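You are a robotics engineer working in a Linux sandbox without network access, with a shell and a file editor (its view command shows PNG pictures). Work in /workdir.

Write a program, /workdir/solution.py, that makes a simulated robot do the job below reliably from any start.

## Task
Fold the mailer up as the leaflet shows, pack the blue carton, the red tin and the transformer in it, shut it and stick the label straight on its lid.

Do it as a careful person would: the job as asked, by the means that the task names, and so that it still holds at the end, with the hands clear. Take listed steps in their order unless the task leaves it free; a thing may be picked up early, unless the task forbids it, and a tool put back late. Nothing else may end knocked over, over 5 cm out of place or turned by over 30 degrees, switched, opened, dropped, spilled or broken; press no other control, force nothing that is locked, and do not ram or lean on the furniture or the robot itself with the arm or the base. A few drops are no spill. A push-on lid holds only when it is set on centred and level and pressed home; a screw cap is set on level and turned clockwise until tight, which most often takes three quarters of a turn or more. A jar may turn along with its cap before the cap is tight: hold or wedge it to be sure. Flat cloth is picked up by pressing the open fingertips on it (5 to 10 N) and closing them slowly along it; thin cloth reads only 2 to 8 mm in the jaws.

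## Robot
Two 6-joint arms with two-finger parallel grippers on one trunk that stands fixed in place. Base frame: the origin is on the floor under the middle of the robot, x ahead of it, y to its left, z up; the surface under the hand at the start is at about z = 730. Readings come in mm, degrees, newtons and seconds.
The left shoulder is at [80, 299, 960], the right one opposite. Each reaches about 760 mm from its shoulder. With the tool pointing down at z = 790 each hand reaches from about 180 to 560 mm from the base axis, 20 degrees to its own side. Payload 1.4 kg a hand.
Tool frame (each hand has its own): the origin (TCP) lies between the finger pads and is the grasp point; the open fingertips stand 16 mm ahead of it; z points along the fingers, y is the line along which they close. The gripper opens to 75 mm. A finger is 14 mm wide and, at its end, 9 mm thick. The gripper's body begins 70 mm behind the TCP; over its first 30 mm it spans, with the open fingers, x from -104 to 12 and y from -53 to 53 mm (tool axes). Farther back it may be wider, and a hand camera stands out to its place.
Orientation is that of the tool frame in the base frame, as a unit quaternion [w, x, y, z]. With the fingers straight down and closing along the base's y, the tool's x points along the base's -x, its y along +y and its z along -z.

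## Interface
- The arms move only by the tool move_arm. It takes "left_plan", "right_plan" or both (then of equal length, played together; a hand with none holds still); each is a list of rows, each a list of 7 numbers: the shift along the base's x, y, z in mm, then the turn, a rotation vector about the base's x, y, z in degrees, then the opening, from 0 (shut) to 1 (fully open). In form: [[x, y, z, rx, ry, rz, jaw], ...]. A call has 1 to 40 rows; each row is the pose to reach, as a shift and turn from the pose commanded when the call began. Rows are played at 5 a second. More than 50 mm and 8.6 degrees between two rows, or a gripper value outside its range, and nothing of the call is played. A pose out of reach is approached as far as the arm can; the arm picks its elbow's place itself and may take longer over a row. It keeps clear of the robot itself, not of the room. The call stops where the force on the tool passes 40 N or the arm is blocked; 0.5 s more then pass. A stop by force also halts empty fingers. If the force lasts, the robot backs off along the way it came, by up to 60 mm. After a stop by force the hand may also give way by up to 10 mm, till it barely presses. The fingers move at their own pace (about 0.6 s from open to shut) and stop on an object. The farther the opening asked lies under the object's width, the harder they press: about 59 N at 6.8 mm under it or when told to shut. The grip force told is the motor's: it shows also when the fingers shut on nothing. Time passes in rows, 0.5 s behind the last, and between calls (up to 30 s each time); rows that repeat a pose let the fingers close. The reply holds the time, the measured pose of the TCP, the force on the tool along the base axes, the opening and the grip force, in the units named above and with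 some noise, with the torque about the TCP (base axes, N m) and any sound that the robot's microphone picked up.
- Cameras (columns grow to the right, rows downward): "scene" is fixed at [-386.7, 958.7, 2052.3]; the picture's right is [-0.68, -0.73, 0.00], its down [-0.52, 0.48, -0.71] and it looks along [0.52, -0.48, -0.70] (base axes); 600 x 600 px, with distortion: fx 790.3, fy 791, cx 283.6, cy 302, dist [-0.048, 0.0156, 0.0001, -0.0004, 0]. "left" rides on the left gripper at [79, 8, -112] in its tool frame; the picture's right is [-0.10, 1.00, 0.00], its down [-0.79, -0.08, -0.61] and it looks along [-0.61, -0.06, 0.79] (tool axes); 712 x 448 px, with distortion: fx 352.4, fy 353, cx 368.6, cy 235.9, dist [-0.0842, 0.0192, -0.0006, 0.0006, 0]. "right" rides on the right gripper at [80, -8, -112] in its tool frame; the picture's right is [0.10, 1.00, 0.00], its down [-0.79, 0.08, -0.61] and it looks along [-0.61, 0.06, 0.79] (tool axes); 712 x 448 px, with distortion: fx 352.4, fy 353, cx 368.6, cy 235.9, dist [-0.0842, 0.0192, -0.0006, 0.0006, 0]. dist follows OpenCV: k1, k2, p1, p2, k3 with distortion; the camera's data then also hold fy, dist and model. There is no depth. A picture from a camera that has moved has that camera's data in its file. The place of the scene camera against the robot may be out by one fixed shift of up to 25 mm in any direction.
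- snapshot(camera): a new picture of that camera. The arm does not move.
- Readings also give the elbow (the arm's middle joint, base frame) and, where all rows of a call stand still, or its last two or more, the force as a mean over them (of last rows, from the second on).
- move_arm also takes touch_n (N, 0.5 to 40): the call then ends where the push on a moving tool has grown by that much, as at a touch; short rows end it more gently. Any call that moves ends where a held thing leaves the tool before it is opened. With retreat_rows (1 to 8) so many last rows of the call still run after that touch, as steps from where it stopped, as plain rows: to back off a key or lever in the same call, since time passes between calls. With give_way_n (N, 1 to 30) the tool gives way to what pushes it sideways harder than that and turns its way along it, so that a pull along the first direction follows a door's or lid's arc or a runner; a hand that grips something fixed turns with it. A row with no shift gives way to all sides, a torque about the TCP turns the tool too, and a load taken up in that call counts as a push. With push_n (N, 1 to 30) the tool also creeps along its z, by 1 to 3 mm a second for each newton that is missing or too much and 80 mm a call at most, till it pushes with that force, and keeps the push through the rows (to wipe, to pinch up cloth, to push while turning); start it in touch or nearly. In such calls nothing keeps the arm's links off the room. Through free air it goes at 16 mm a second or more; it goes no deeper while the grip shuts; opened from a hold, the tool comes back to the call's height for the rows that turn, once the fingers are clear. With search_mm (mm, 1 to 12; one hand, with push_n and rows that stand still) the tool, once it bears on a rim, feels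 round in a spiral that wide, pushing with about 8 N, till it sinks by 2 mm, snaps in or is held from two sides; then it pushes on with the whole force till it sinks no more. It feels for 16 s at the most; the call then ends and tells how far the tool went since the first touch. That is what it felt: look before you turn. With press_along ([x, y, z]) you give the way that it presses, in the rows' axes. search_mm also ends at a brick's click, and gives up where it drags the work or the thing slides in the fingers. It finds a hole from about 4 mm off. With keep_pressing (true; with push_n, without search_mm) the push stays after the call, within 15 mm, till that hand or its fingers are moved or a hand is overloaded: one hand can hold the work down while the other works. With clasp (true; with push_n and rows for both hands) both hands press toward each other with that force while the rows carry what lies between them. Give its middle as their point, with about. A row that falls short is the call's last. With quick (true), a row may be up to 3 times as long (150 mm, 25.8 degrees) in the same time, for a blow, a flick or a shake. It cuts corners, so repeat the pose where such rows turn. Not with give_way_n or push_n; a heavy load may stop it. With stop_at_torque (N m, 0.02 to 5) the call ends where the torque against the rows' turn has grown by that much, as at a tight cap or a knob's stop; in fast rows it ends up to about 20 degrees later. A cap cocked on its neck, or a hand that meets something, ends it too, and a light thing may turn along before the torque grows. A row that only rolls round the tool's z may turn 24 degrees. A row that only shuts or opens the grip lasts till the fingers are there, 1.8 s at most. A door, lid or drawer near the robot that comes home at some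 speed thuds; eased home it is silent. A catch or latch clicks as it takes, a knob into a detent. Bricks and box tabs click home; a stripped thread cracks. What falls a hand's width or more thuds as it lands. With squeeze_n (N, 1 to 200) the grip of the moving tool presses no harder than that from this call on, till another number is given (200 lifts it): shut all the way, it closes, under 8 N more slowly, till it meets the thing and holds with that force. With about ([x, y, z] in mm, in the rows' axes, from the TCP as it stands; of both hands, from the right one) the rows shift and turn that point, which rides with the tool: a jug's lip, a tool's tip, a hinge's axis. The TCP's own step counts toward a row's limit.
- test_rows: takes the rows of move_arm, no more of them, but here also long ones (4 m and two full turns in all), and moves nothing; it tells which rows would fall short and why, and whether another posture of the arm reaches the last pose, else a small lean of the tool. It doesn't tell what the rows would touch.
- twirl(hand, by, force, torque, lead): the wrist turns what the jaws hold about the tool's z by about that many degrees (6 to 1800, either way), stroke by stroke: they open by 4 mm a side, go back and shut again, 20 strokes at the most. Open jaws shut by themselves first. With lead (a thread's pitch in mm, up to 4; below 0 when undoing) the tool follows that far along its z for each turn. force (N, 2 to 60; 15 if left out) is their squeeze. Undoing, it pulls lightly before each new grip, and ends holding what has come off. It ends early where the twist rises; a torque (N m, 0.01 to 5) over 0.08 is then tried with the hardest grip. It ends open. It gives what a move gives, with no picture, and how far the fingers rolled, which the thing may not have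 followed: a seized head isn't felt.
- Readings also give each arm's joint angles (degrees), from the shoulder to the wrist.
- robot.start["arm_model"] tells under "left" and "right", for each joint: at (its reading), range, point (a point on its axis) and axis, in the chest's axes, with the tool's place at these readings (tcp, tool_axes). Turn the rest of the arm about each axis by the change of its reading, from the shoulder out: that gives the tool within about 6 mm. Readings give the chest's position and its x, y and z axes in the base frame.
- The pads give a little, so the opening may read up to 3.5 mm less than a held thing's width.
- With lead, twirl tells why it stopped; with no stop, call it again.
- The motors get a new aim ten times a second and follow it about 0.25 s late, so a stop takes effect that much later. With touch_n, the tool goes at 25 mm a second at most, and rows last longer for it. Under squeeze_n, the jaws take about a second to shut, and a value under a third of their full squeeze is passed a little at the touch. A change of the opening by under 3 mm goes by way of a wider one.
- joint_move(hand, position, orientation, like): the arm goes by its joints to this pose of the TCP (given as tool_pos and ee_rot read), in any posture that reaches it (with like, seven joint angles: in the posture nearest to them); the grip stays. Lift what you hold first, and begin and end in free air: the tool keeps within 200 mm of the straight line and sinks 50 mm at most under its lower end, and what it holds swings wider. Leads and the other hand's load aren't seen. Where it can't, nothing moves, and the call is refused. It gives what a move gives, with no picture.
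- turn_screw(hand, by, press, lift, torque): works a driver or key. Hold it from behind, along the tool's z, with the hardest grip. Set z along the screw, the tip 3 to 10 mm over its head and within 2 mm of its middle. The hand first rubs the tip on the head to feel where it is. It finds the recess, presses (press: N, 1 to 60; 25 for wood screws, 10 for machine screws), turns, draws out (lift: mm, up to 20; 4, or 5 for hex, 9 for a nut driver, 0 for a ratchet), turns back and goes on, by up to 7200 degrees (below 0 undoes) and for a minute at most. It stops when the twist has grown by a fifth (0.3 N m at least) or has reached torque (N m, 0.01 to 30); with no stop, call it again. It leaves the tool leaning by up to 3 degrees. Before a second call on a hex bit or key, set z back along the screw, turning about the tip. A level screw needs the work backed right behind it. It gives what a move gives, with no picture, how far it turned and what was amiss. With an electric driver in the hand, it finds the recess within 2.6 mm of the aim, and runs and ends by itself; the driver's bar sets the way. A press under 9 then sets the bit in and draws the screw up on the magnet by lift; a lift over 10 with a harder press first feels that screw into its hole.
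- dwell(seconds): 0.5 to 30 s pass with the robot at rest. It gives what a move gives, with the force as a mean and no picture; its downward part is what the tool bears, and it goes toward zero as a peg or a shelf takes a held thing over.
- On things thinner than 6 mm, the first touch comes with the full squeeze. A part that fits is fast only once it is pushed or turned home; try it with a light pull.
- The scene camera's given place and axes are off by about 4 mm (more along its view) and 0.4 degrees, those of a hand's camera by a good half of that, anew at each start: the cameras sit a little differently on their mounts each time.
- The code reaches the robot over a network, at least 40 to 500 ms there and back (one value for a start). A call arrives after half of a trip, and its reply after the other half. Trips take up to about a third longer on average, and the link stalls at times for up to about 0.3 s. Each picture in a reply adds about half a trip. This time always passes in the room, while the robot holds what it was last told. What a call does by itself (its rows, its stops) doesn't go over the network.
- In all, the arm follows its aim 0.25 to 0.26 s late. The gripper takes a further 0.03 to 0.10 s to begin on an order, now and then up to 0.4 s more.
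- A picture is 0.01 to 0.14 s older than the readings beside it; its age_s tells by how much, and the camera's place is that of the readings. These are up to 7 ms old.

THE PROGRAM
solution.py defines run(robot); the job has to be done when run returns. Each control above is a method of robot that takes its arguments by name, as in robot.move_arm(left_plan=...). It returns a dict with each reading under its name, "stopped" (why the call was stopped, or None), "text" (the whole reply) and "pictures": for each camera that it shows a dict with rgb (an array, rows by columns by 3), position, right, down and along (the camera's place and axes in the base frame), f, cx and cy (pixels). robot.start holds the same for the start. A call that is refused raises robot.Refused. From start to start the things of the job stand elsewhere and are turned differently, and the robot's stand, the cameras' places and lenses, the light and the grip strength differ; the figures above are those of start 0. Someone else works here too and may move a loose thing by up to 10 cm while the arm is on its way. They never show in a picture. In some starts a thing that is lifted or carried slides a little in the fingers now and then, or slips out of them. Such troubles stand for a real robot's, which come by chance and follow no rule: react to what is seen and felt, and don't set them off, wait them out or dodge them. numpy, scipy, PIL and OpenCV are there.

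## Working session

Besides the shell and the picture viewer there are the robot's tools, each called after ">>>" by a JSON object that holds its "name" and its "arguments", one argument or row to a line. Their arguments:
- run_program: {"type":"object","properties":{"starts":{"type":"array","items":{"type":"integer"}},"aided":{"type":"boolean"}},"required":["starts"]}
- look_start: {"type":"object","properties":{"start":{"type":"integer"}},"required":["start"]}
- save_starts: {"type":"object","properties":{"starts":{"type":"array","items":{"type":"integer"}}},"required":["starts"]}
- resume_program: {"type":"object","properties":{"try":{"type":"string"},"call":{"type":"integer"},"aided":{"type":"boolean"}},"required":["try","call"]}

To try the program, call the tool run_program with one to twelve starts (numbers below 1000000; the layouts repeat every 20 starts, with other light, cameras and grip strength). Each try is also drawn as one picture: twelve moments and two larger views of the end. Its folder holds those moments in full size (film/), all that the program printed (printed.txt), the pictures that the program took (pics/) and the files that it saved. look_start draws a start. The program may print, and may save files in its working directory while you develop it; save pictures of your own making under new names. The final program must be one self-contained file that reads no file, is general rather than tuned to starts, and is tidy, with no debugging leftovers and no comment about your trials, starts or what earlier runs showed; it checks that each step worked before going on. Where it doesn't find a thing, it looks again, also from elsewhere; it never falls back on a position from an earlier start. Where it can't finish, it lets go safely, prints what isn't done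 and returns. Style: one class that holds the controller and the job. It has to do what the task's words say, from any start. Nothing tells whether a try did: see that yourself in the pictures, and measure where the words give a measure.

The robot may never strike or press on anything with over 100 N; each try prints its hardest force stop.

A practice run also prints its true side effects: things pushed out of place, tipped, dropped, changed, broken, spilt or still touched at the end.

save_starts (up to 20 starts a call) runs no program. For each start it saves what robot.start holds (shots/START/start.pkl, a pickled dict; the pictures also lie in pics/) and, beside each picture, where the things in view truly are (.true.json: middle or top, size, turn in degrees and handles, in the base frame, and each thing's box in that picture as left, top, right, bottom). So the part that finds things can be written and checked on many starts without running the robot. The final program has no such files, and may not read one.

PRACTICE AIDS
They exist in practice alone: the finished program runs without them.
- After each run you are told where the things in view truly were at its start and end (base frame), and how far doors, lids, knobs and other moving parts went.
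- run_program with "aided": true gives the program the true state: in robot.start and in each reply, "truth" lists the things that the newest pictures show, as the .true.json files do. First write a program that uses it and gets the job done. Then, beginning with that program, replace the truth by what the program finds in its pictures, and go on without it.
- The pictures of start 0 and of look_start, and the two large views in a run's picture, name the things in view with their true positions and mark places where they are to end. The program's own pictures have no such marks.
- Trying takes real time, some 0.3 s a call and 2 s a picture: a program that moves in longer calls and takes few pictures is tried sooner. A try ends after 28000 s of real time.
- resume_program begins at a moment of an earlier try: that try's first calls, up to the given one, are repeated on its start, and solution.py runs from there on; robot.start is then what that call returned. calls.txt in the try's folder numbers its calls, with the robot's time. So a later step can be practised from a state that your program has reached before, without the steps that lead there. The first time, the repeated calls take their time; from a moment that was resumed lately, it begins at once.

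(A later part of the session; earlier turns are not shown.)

```bash
cd /workdir; ls; ls dev; wc -l dev/*.py
```

```text
__pycache__
dev
pics
runs
shots
solution.py
start0
__pycache__
base.py
build.sh
core.py
devkit.py
e1.py
e10.py
e11.py
e12.py
e13.py
e14.py
e15.py
e16.py
e17.py
e18.py
e19.py
e2.py
e20.py
e21.py
e22.py
e3.py
e4.py
e5.py
e6.py
e7.py
e8.py
e9.py
geo.py
kin.py
last.sh
mont.py
off.py
offl.py
p1.py
p10.py
p11.py
p2.py
p3.py
p4.py
p5.py
p6.py
p7.py
p8.py
p9.py
pics.sh
plan.py
tri.py
vis.py
    32 dev/base.py
   460 dev/core.py
   590 dev/devkit.py
    18 dev/e1.py
    31 dev/e10.py
    18 dev/e11.py
    15 dev/e12.py
    18 dev/e13.py
    23 dev/e14.py
    20 dev/e15.py
    24 dev/e16.py
    13 dev/e17.py
     6 dev/e18.py
     7 dev/e19.py
    22 dev/e2.py
    14 dev/e20.py
     3 dev/e21.py
     4 dev/e22.py
    19 dev/e3.py
    21 dev/e4.py
    20 dev/e5.py
    27 dev/e6.py
    23 dev/e7.py
    26 dev/e8.py
    29 dev/e9.py
    60 dev/geo.py
    34 dev/kin.py
    12 dev/mont.py
     6 dev/off.py
     5 dev/offl.py
    18 dev/p1.py
    12 dev/p10.py
     9 dev/p11.py
    11 dev/p2.py
    11 dev/p3.py
    10 dev/p4.py
     8 dev/p5.py
     7 dev/p6.py
    15 dev/p7.py
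     9 dev/p8.py
    14 dev/p9.py
   217 dev/plan.py
    28 dev/tri.py
    69 dev/vis.py
  2038 total
```

```bash
cd /workdir; cat dev/core.py
```

```text
"""Folds a roll-end mailer, packs three goods in it, shuts it and labels it."""
import re
from collections import namedtuple

import cv2
import numpy as np
from scipy.optimize import least_squares
from scipy.spatial.transform import Rotation

HANDS = ("left", "right")
SIDE = {"left": 1, "right": -1}
JOINTS = [0, 1, 3, 4, 5, 6]
DOWN = np.diag([-1.0, 1.0, -1.0])
TIP = 16.0
STIFFNESS = np.array([290, 300, 320, 25, 15.5, 9])
Waypoint = namedtuple("Waypoint", "pos rot jaw push", defaults=[np.zeros(3)])
FINGERTIPS = np.array([[5.3, -39.5, 15.2], [5.3, 39.5, 15.2]])
BOARD_Z = 741.0
CARD = 2.6
HALF_BLANK = [
    (-107, 0), (-108.5, 5.3), (-112.3, 9.1), (-117.5, 10.5), (-117.5, 90), (-115.5, 90),
    (-113.5, 120), (-99.5, 146), (-66, 146), (-62, 142), (-60.5, 142), (-60.5, 151.5),
    (-56.7, 151.5), (-53.7, 215.6), (-42, 215.6), (-41, 218.3), (-21, 218.3), (-20, 215.6),
    (20, 215.6), (21, 218.3), (41, 218.3), (42, 215.6), (53.7, 215.6), (56.7, 151.5),
    (60.5, 151.5), (60.5, 142), (62, 142), (66, 146), (99.5, 146), (113.5, 120), (115.5, 90),
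    (117.5, 90), (119, 82), (122, 94), (128.2, 103.9), (137.3, 112.6), (151.3, 122.6),
    (168, 131.8), (208.1, 131.8), (226.2, 82), (232, 82), (232, 78), (265, 78), (274, 75),
    (281, 69), (284, 60), (284, 0)]


class Packer:
    class Failed(Exception):
        """A step of the job could not be done."""

    def __init__(self, robot):
        self.robot = robot
        self.state = robot.start
        self.chest = np.array(robot.start["chest position"], float)
        self.model = {h: self.read_model(robot.start["arm_model"][h]) for h in HANDS}
        self.error = {h: np.zeros(21) for h in HANDS}
        self.command = {h: self.read_pose(h) for h in HANDS}
        self.jaw = {h: 1.0 for h in HANDS}
        self.goal = dict.fromkeys(HANDS)
        self.views = []
        self.box = None

    # ---- geometry

    @staticmethod
    def turn(x=0.0, y=0.0, z=0.0):
        return Rotation.from_rotvec([x, y, z], degrees=True).as_matrix()

    @staticmethod
    def turn_between(a, b):
        """The rotation vector, in degrees, that takes orientation a to b."""
        return Rotation.from_matrix(b @ a.T).as_rotvec(degrees=True)

    @staticmethod
    def about(axis, angle):
        x, y, z = axis
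        k = np.array([[0, -z, y], [z, 0, -x], [-y, x, 0]])
        return np.eye(3) + np.sin(angle) * k + (1 - np.cos(angle)) * k @ k

    @staticmethod
    def unit(v):
        v = np.asarray(v, float)
        return v / (np.linalg.norm(v, axis=-1, keepdims=True) + 1e-12)

    # ---- the arms' kinematics

    def read_model(self, m):
        return dict(
            at=np.radians(m["at"])[JOINTS], range=np.radians(m["range"])[JOINTS],
            point=np.array(m["point"])[JOINTS] + self.chest,
            axis=self.unit(np.array(m["axis"])[JOINTS]), tcp=np.array(m["tcp"]) + self.chest,
            axes=Rotation.from_matrix(np.array(m["tool_axes"]).T).as_matrix())

    def read_pose(self, hand):
        w, x, y, z = self.state[hand + "_ee_rot"]
        return (np.array(self.state[hand + "_tool_pos"], float),
                Rotation.from_quat([x, y, z, w]).as_matrix())

    def chain(self, hand, q):
        """The tool's pose and each joint's point and axis at these angles."""
        m = self.model[hand]
        rot, shift, points, axes = np.eye(3), np.zeros(3), [], []
        for point, axis, angle in zip(m["point"], m["axis"], q - m["at"]):
            point, axis = rot @ point + shift, rot @ axis
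            step = self.about(axis, angle)
            rot, shift = step @ rot, step @ (shift - point) + point
            points.append(point)
            axes.append(axis)
        return rot @ m["tcp"] + shift, rot @ m["axes"], np.array(points), np.array(axes)

    def solve(self, hand, pos, rot, q):
        """Joint angles for a pose, searched from q, and what is left of the error."""
        limits = self.model[hand]["range"]
        for _ in range(60):
            p, r, points, axes = self.chain(hand, q)
            miss = np.r_[pos - p, np.radians(self.turn_between(r, rot)) * 200]
            if np.linalg.norm(miss) < 0.03:
                break
            jac = np.vstack([np.cross(axes, p - points).T, 200 * axes.T])
            step = np.linalg.solve(jac.T @ jac + 25 * np.eye(6), jac.T @ miss)
            q = np.clip(q + step * min(1, 0.3 / np.abs(step).max()), limits[:, 0], limits[:, 1])
        return q, np.linalg.norm(miss)

    def joints(self, hand):
        q = np.radians(self.state[hand + "_joint angles"])[JOINTS]
        return self.solve(hand, *self.read_pose(hand), q)[0]

    def true_pose(self, hand, q, error=None):
        """Where the tool really is at these joint readings."""
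        error = self.error[hand] if error is None else error
        pos, rot = self.chain(hand, q + np.radians(error[:6]))[:2]
        base, lean = self.model[hand]["point"][0], self.turn(*error[9:12])
        return lean @ (pos + rot @ error[18:21] - base) + base + error[6:9], lean @ rot

    def true_joints(self, hand, pos, rot, q):
        """The joint readings at which the tool really has this pose, and the miss."""
        error = self.error[hand]
        base, lean = self.model[hand]["point"][0], self.turn(*error[9:12])
        offset = np.radians(error[:6])
        pos = lean.T @ (pos - rot @ error[18:21] - base - error[6:9]) + base
        q, miss = self.solve(hand, pos, lean.T @ rot, q + offset)
        return q - offset, miss

    def pose(self, hand):
        return self.true_pose(hand, self.joints(hand))

    def aim(self, hand):
        """The true pose that the hand is now commanded to."""
        return self.true_pose(hand, self.solve(hand, *self.command[hand], self.joints(hand))[0])

    def tip(self, hand):
        pos, rot = self.pose(hand)
        return pos + TIP * rot[:, 2]

    def reaches(self, hand, pos, rot, margin=4.0):
        q, miss = self.true_joints(hand, pos, rot, self.model[hand]["at"])
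        limits = self.model[hand]["range"]
        room = np.degrees(np.minimum(q - limits[:, 0], limits[:, 1] - q))
        return miss < 0.5 and room.min() > margin and q[2] > np.radians(25)

    # ---- motion

    def move(self, left=None, right=None, step=35.0, hold=0, **options):
        """Takes one hand or both through lists of waypoints; tells whether they got to the end."""
        paths = {h: p for h, p in zip(HANDS, (left, right)) if p}
        last = {h: self.goal[h] or Waypoint(*self.aim(h), self.jaw[h]) for h in paths}
        joints = {h: self.joints(h) for h in paths}
        rows = []
        for k in range(max(map(len, paths.values()))):
            goal = {h: Waypoint(*p[min(k, len(p) - 1)]) for h, p in paths.items()}
            swings = {h: self.swing(h, last[h], goal[h], joints[h]) for h in paths}
            count = int(np.ceil(max(max(
                np.linalg.norm(goal[h].pos - last[h].pos) / step, swings[h][0] / 7,
                np.linalg.norm(np.subtract(goal[h].push, last[h].push)) / 4, 0.5) for h in paths)))
            for share in np.arange(1, count + 1) / count:
                row = {}
                for h in paths:
                    pos = last[h].pos + share * (goal[h].pos - last[h].pos)
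                    push = last[h].push + share * np.subtract(goal[h].push, last[h].push)
                    joints[h], miss = self.true_joints(h, pos, swings[h][1](share), joints[h])
                    if miss > 15:
                        raise self.Failed(f"the {h} hand cannot reach {np.round(pos)}")
                    row[h] = (*self.chain(h, self.braced(h, joints[h], push))[:2], goal[h].jaw)
                rows.append(row)
            last = goal
        rows += rows[-1:] * hold
        self.goal.update(last)
        while rows:
            if not self.play(rows[:40], **options):
                self.goal = dict.fromkeys(HANDS)
                return False
            rows = rows[40:]
        return True

    def swing(self, hand, start, goal, q):
        """How far the tool turns between two waypoints, and its orientation on the way.

        A wide turn follows the joints, so that the wrist takes the way round that it can."""
        turn = self.turn_between(start.rot, goal.rot)
        if np.linalg.norm(turn) < 60:
            return np.linalg.norm(turn), lambda share: self.turn(*(share * turn)) @ start.rot
        end = self.true_joints(hand, goal.pos, goal.rot, self.model[hand]["at"])[0]

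        def between(share):
            return self.true_pose(hand, q + share * (end - q))[1] if share < 1 else goal.rot

        return 10 * max(np.linalg.norm(self.turn_between(between(k / 10), between((k + 1) / 10)))
                        for k in range(10)), between

    def braced(self, hand, q, push):
        """The joint command under which the soft joints stay at q while the fingertips push."""
        pos, rot, points, axes = self.chain(hand, q)
        return q + np.cross(axes, pos + TIP * rot[:, 2] - points) @ push / 1000 / STIFFNESS

    def play(self, rows, **options):
        """Plays rows of commanded poses, and goes on where card leaving the jaws has cut the call short."""
        for _ in range(4):
            plans = {}
            for h in rows[0]:
                pos, rot = self.command[h]
                plans[h + "_plan"] = [
                    [float(v) for v in (*(row[h][0] - pos), *self.turn_between(rot, row[h][1]), row[h][2])]
                    for row in rows]
            self.state = self.robot.move_arm(**plans, **options)
            if not self.state["stopped"] and "out of reach" not in self.state["text"]:
                for h, (pos, rot, jaw) in rows[-1].items():
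                    self.command[h], self.jaw[h] = (pos, rot), jaw
                return True
            named = re.search(r"in row (\d+)", self.state["text"])
            rest = rows[int(named.group(1)) - 1:] if named else rows[-1:]
            rest = [{**{h: (*self.command[h], self.jaw[h]) for h in HANDS}, **row} for row in rest]
            for h in HANDS:
                self.command[h], self.jaw[h] = self.read_pose(h), rest[0][h][2]
            if "left the tool" not in str(self.state["stopped"]):
                break
            rows = [{h: self.part_way(self.command[h], rest[0][h], k / 3) for h in HANDS} for k in (1, 2)] + rest
            if len(rows) > 40:
                return self.play(rows[:20], **options) and self.play(rows[20:], **options)
        return False

    def part_way(self, start, end, share):
        turn = self.turn(*(share * self.turn_between(start[1], end[1])))
        return start[0] + share * (end[0] - start[0]), turn @ start[1], end[2]

    def at(self, tip, rot, jaw=0.0):
        """The waypoint that puts the fingertips at this place."""
        return np.asarray(tip, float) - TIP * rot[:, 2], rot, jaw

    def settle(self, hand, goal, tolerance=0.6, tries=3):
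        """Goes to a waypoint in free air and takes out what the soft joints leave of the way."""
        pos, rot, jaw = goal[:3]
        self.move(**{hand: [goal]}, hold=1)
        for _ in range(tries):
            now, aim = self.pose(hand), self.aim(hand)
            if np.linalg.norm(pos - now[0]) < tolerance:
                break
            self.move(**{hand: [(aim[0] + 0.8 * (pos - now[0]), aim[1], jaw)]}, hold=1)

    def park_pose(self, hand):
        return np.array([270.0, SIDE[hand] * 340 + 50, 1000.0]), DOWN, self.jaw[hand]

    # ---- cameras

    def look(self, camera):
        return self.view(camera, self.robot.snapshot(camera=camera)["pictures"][camera])

    def view(self, camera, picture):
        """A picture with its lens, its corrected pose and its colour measures."""
        rgb = picture["rgb"].astype(np.float32)
        axes = np.array([picture["right"], picture["down"], picture["along"]]).T
        view = dict(
            camera=camera, rgb=rgb, dist=np.array(picture["dist"], float),
            focal=np.array([picture["f"], picture.get("fy", picture["f"])]),
            centre=np.array([picture["cx"], picture["cy"]]),
            pos=np.array(picture["position"], float), rot=Rotation.from_matrix(axes).as_matrix(),
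            redness=np.log((rgb[..., 0] + 8) / (rgb[..., 1] + 8)),
            warmth=rgb[..., 0] - 0.5 * (rgb[..., 1] + rgb[..., 2]))
        if camera in HANDS:
            pos, rot = self.read_pose(camera)
            view["q"] = self.joints(camera)
            pos, rot = self.chain(camera, view["q"])[:2]
            view["mount"] = rot.T @ (view["pos"] - pos), rot.T @ view["rot"]
            view["pos"], view["rot"] = self.camera_pose(view)
        return view

    def camera_pose(self, view, error=None):
        error = self.error[view["camera"]] if error is None else error
        pos, rot = self.true_pose(view["camera"], view["q"], error)
        offset, axes = view["mount"]
        return pos + rot @ (offset + error[12:15]), rot @ self.turn(*error[15:18]) @ axes

    @staticmethod
    def project(view, points, pose=None):
        pos, rot = pose or (view["pos"], view["rot"])
        c = (np.asarray(points, float) - pos) @ rot
        x, y = (c[..., i] / np.maximum(c[..., 2], 1e-3) for i in (0, 1))
        k1, k2, p1, p2, k3 = view["dist"]
        r2 = np.minimum(x * x + y * y, 3.0)
        gain = 1 + r2 * (k1 + r2 * (k2 + r2 * k3))
        u = x * gain + 2 * p1 * x * y + p2 * (r2 + 2 * x * x)
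        v = y * gain + p1 * (r2 + 2 * y * y) + 2 * p2 * x * y
        return np.stack([u, v], -1) * view["focal"] + view["centre"]

    @staticmethod
    def sample(image, pixels):
        pixels = np.clip(pixels, -99, 9999).astype(np.float32)
        return cv2.remap(image, pixels[..., 0], pixels[..., 1], cv2.INTER_LINEAR)

    def plan_view(self, view, image, xs, ys, z):
        """The picture as seen from above, on a grid in the level plane at height z."""
        x, y = np.meshgrid(xs, ys, indexing="ij")
        return self.sample(image, self.project(view, np.stack([x, y, np.full(x.shape, z)], -1)))

    # ---- the flat blank as a calibration target

    @staticmethod
    def blank_outline():
        half = np.array(HALF_BLANK, float)
        return np.vstack([half, half[-2:0:-1] * [1, -1]])

    def placed(self, points, box=None):
        """Points of the mailer's own frame in the room."""
        x, y, yaw = self.box if box is None else box
        return np.asarray(points, float) @ self.turn(z=yaw).T + [x, y, BOARD_Z]

    def blank_marks(self):
        """Points along the blank's outline and the outward direction at each."""
        outline = np.c_[self.blank_outline(), np.full(len(self.blank_outline()), CARD)]
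        points, normals = [], []
        for a, b in zip(outline, np.roll(outline, -1, 0)):
            length, along = np.linalg.norm(b - a), self.unit(b - a)
            count = int((length - 3) / 5) if length > 9 else 0
            for s in 1.5 + (np.arange(count) + 0.5) / max(count, 1) * (length - 3):
                points.append(a + s * along)
                normals.append([-along[1], along[0], 0])
        return np.array(points), np.array(normals)

    def spot_blank(self, views):
        """A rough place of the flat blank: the best match of its shape, card inside, mat around."""
        cell = 4.0
        xs, ys = np.arange(0, 950, cell), np.arange(-350, 600, cell)
        evidence = sum(np.clip(self.plan_view(v, v["redness"], xs, ys, BOARD_Z + CARD) / 0.2, -1, 1)
                       for v in views)
        best = (-np.inf, None)
        for yaw in range(-30, 31, 3):
            corners = self.blank_outline() @ self.turn(z=yaw)[:2, :2].T / cell + [45, 70]
            shape = np.zeros((130, 140), np.uint8)
            cv2.fillPoly(shape, [np.round(corners[:, ::-1]).astype(np.int32)], 1)
            kernel = np.ones((11, 11), np.uint8)
            rim, ring = shape - cv2.erode(shape, kernel), cv2.dilate(shape, kernel) - shape
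            pattern = rim / rim.sum() - ring / ring.sum()
            score = cv2.matchTemplate(evidence, pattern.astype(np.float32), cv2.TM_CCORR)
            i, j = np.unravel_index(score.argmax(), score.shape)
            best = max(best, (score[i, j], (xs[i + 45], ys[j + 70], float(yaw))))
        return np.array(best[1]), best[0]

    def card_edges(self, view, points, normals, pose, reach):
        """Where card meets mat near these model points: pixels, their normals, and which count."""
        pixels = self.project(view, points, pose)
        along = self.unit(self.project(view, points + np.cross(normals, [0, 0, 0.5]), pose) - pixels)
        across = along[:, ::-1] * [1, -1]
        across *= np.sign(np.sum(across * (self.project(view, points + normals / 2, pose) - pixels), 1))[:, None]
        steps = np.arange(-reach - 6, reach + 6.01, 0.5)
        grid = pixels[:, None] + steps[None, :, None] * across[:, None]
        red, warm = (sum(self.sample(view[key], grid + k * along[:, None]) for k in (-1, 0, 1)) / 3
                     for key in ("redness", "warmth"))
        i = np.arange(12, len(steps) - 12)
        drop = warm[:, i - 2] - warm[:, i + 2]
        score = drop * ((red[:, i - 6] > 0.12) & (np.minimum(red[:, i + 8], red[:, i + 12]) < -0.08))
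        rows, peak = np.arange(len(points)), np.clip(score.argmax(1), 1, len(i) - 2)
        before, top, after = (drop[rows, peak + k] for k in (-1, 0, 1))
        shift = steps[i][peak] + np.clip((before - after) / np.minimum(before - 2 * top + after, -1e-6), -2, 2) / 4
        size = np.array(view["redness"].shape[::-1])
        ahead = self.unit(points - pose[0]) @ pose[1][:, 2] > 0.5
        good = (score[rows, peak] > 6) & ahead & np.all((pixels > 8) & (pixels < size - 8), axis=1)
        return pixels + shift[:, None] * across, across, good

    def match_blank(self, view, box):
        """Adds the blank's edges to a view; tells whether enough of them agree."""
        marks, normals = self.blank_marks()
        points, normals = self.placed(marks, box), normals @ self.turn(z=box[2]).T
        pos, rot = view["pos"], view["rot"]
        for reach in (30, 20, 12, 6, 3):
            found, across, good = self.card_edges(view, points, normals, (pos, rot), reach)
            if good.sum() < 40:
                return False

            def misfit(x):
                pixels = self.project(view, points[good], (pos + x[:3], self.turn(*x[3:]) @ rot))
                pull = x * np.repeat([1, 3], 3) * (0.01 if reach < 10 else 0.1)
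                return np.r_[np.sum((pixels - found[good]) * across[good], 1), pull]

            fit = least_squares(misfit, np.zeros(6), loss="cauchy", f_scale=max(0.5, reach / 5))
            pos, rot = pos + fit.x[:3], self.turn(*fit.x[3:]) @ rot
        close = np.abs(fit.fun[:-6]) < 1.2
        view["edges"] = marks[good][close], found[good][close], across[good][close]
        return close.sum() >= 50 and close.mean() > 0.8

    def fingertips(self, views):
        """The two open fingertips in a hand's pictures, where they stand still against card and mat."""
        colour = np.mean([np.linalg.norm(v["rgb"] - v["rgb"].mean(2, keepdims=True), axis=2)
                          + 0.3 * v["rgb"].mean(2) for v in views], 0).astype(np.float32)
        found = []
        for near in self.project(views[0], FINGERTIPS, views[0]["mount"]):
            u, v = np.meshgrid(near[0] + np.arange(-28, 28, 0.25), near[1] + np.arange(-22, 40, 0.25))
            patch = self.sample(colour, np.stack([u, v], -1))
            finger, beyond = np.percentile(patch[-40:], 15), np.median(patch[:24])
            _, labels, stats, _ = cv2.connectedComponentsWithStats((patch < (finger + beyond) / 2).astype(np.uint8))
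            if len(stats) < 2 or beyond < 1.5 * finger:
                return None
            mask = labels == 1 + stats[1:, cv2.CC_STAT_AREA].argmax()
            end = mask & (v < v[mask].min() + 4)
            found.append([u[end].mean(), v[end].mean()])
        return np.array(found)

    def fit_arms(self):
        """Fits both arms' errors and the blank's place to all matched views."""
        spread = np.repeat([0.4, 3, 8, 0.3, 1.5, 0.25, 3], 3)
        prior = np.r_[spread, spread, 100, 100, 30]
        start = np.r_[self.error["left"], self.error["right"], self.box]
        centre = np.r_[np.zeros(42), self.box]
        own = {h: [v for v in self.views if v["camera"] == h] for h in HANDS}
        tips = {h: self.fingertips(own[h]) if len(own[h]) > 3 else None for h in HANDS}

        def errors(x):
            return {"left": x[:21], "right": x[21:42]}

        def of_views(x):
            for view in self.views:
                marks, found, across = view["edges"]
                pose = self.camera_pose(view, errors(x)[view["camera"]])
                pixels = self.project(view, self.placed(marks, x[42:]), pose)
                yield np.sum((pixels - found) * across, 1) / np.sqrt(len(marks))

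        def of_tips(x):
            for hand, error in errors(x).items():
                if tips[hand] is not None:
                    offset, axes = own[hand][0]["mount"]
                    mount = offset + error[12:15], self.turn(*error[15:18]) @ axes
                    yield 0.7 * (self.project(own[hand][0], FINGERTIPS, mount) - tips[hand]).ravel()

        fit = least_squares(lambda x: np.concatenate([*of_views(x), *of_tips(x), 0.25 * (x - centre) / prior]),
                            start, x_scale=prior, max_nfev=12)
        self.error, self.box = errors(fit.x), fit.x[42:]
        self.goal = dict.fromkeys(HANDS)
        return np.array([np.linalg.norm(r) for r in of_views(fit.x)])

    def gaze(self, target, rot, distance):
        """The waypoint from which a hand's camera sees the target just beyond the fingertips."""
        return target - rot @ (np.array([79, 0, -112]) + distance * np.array([-0.42, 0, 0.91])), rot, 1.0

    def calibrate(self):
        views = [self.view(c, p) for c, p in self.robot.start["pictures"].items()]
        self.box, _ = self.spot_blank(views)
        self.move(**{h: [self.park_pose(h)] for h in HANDS})
        for hand in HANDS:
            s = SIDE[hand]
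            for yaw, pitch, roll, ahead, distance in (
                    (0, 10, 0, 10, 320), (-40, 5, 0, 20, 290), (-80, -15, 0, 20, 260), (-50, -30, -20, 60, 240),
                    (0, -20, -25, 90, 240), (35, 0, -30, 30, 260), (0, 15, 10, 0, 230), (-30, 0, 25, 20, 250),
                    (0, -30, 0, 130, 230)):
                for back in (0, 20, 40, 60, 80):
                    rot = self.turn(z=s * yaw) @ self.turn(y=pitch) @ self.turn(x=s * roll) @ DOWN
                    goal = self.gaze(self.placed([ahead - back, s * (20 + back), 0]), rot, distance)
                    if self.reaches(hand, *goal[:2]):
                        break
                else:
                    continue
                self.move(**{hand: [goal]}, hold=1)
                view = self.look(hand)
                if self.match_blank(view, self.box):
                    self.views.append(view)
                    if sum(v["camera"] == hand for v in self.views) in (1, 3):
                        self.fit_arms()
            self.move(**{hand: [self.park_pose(hand)]})
        return self.fit_arms()
```

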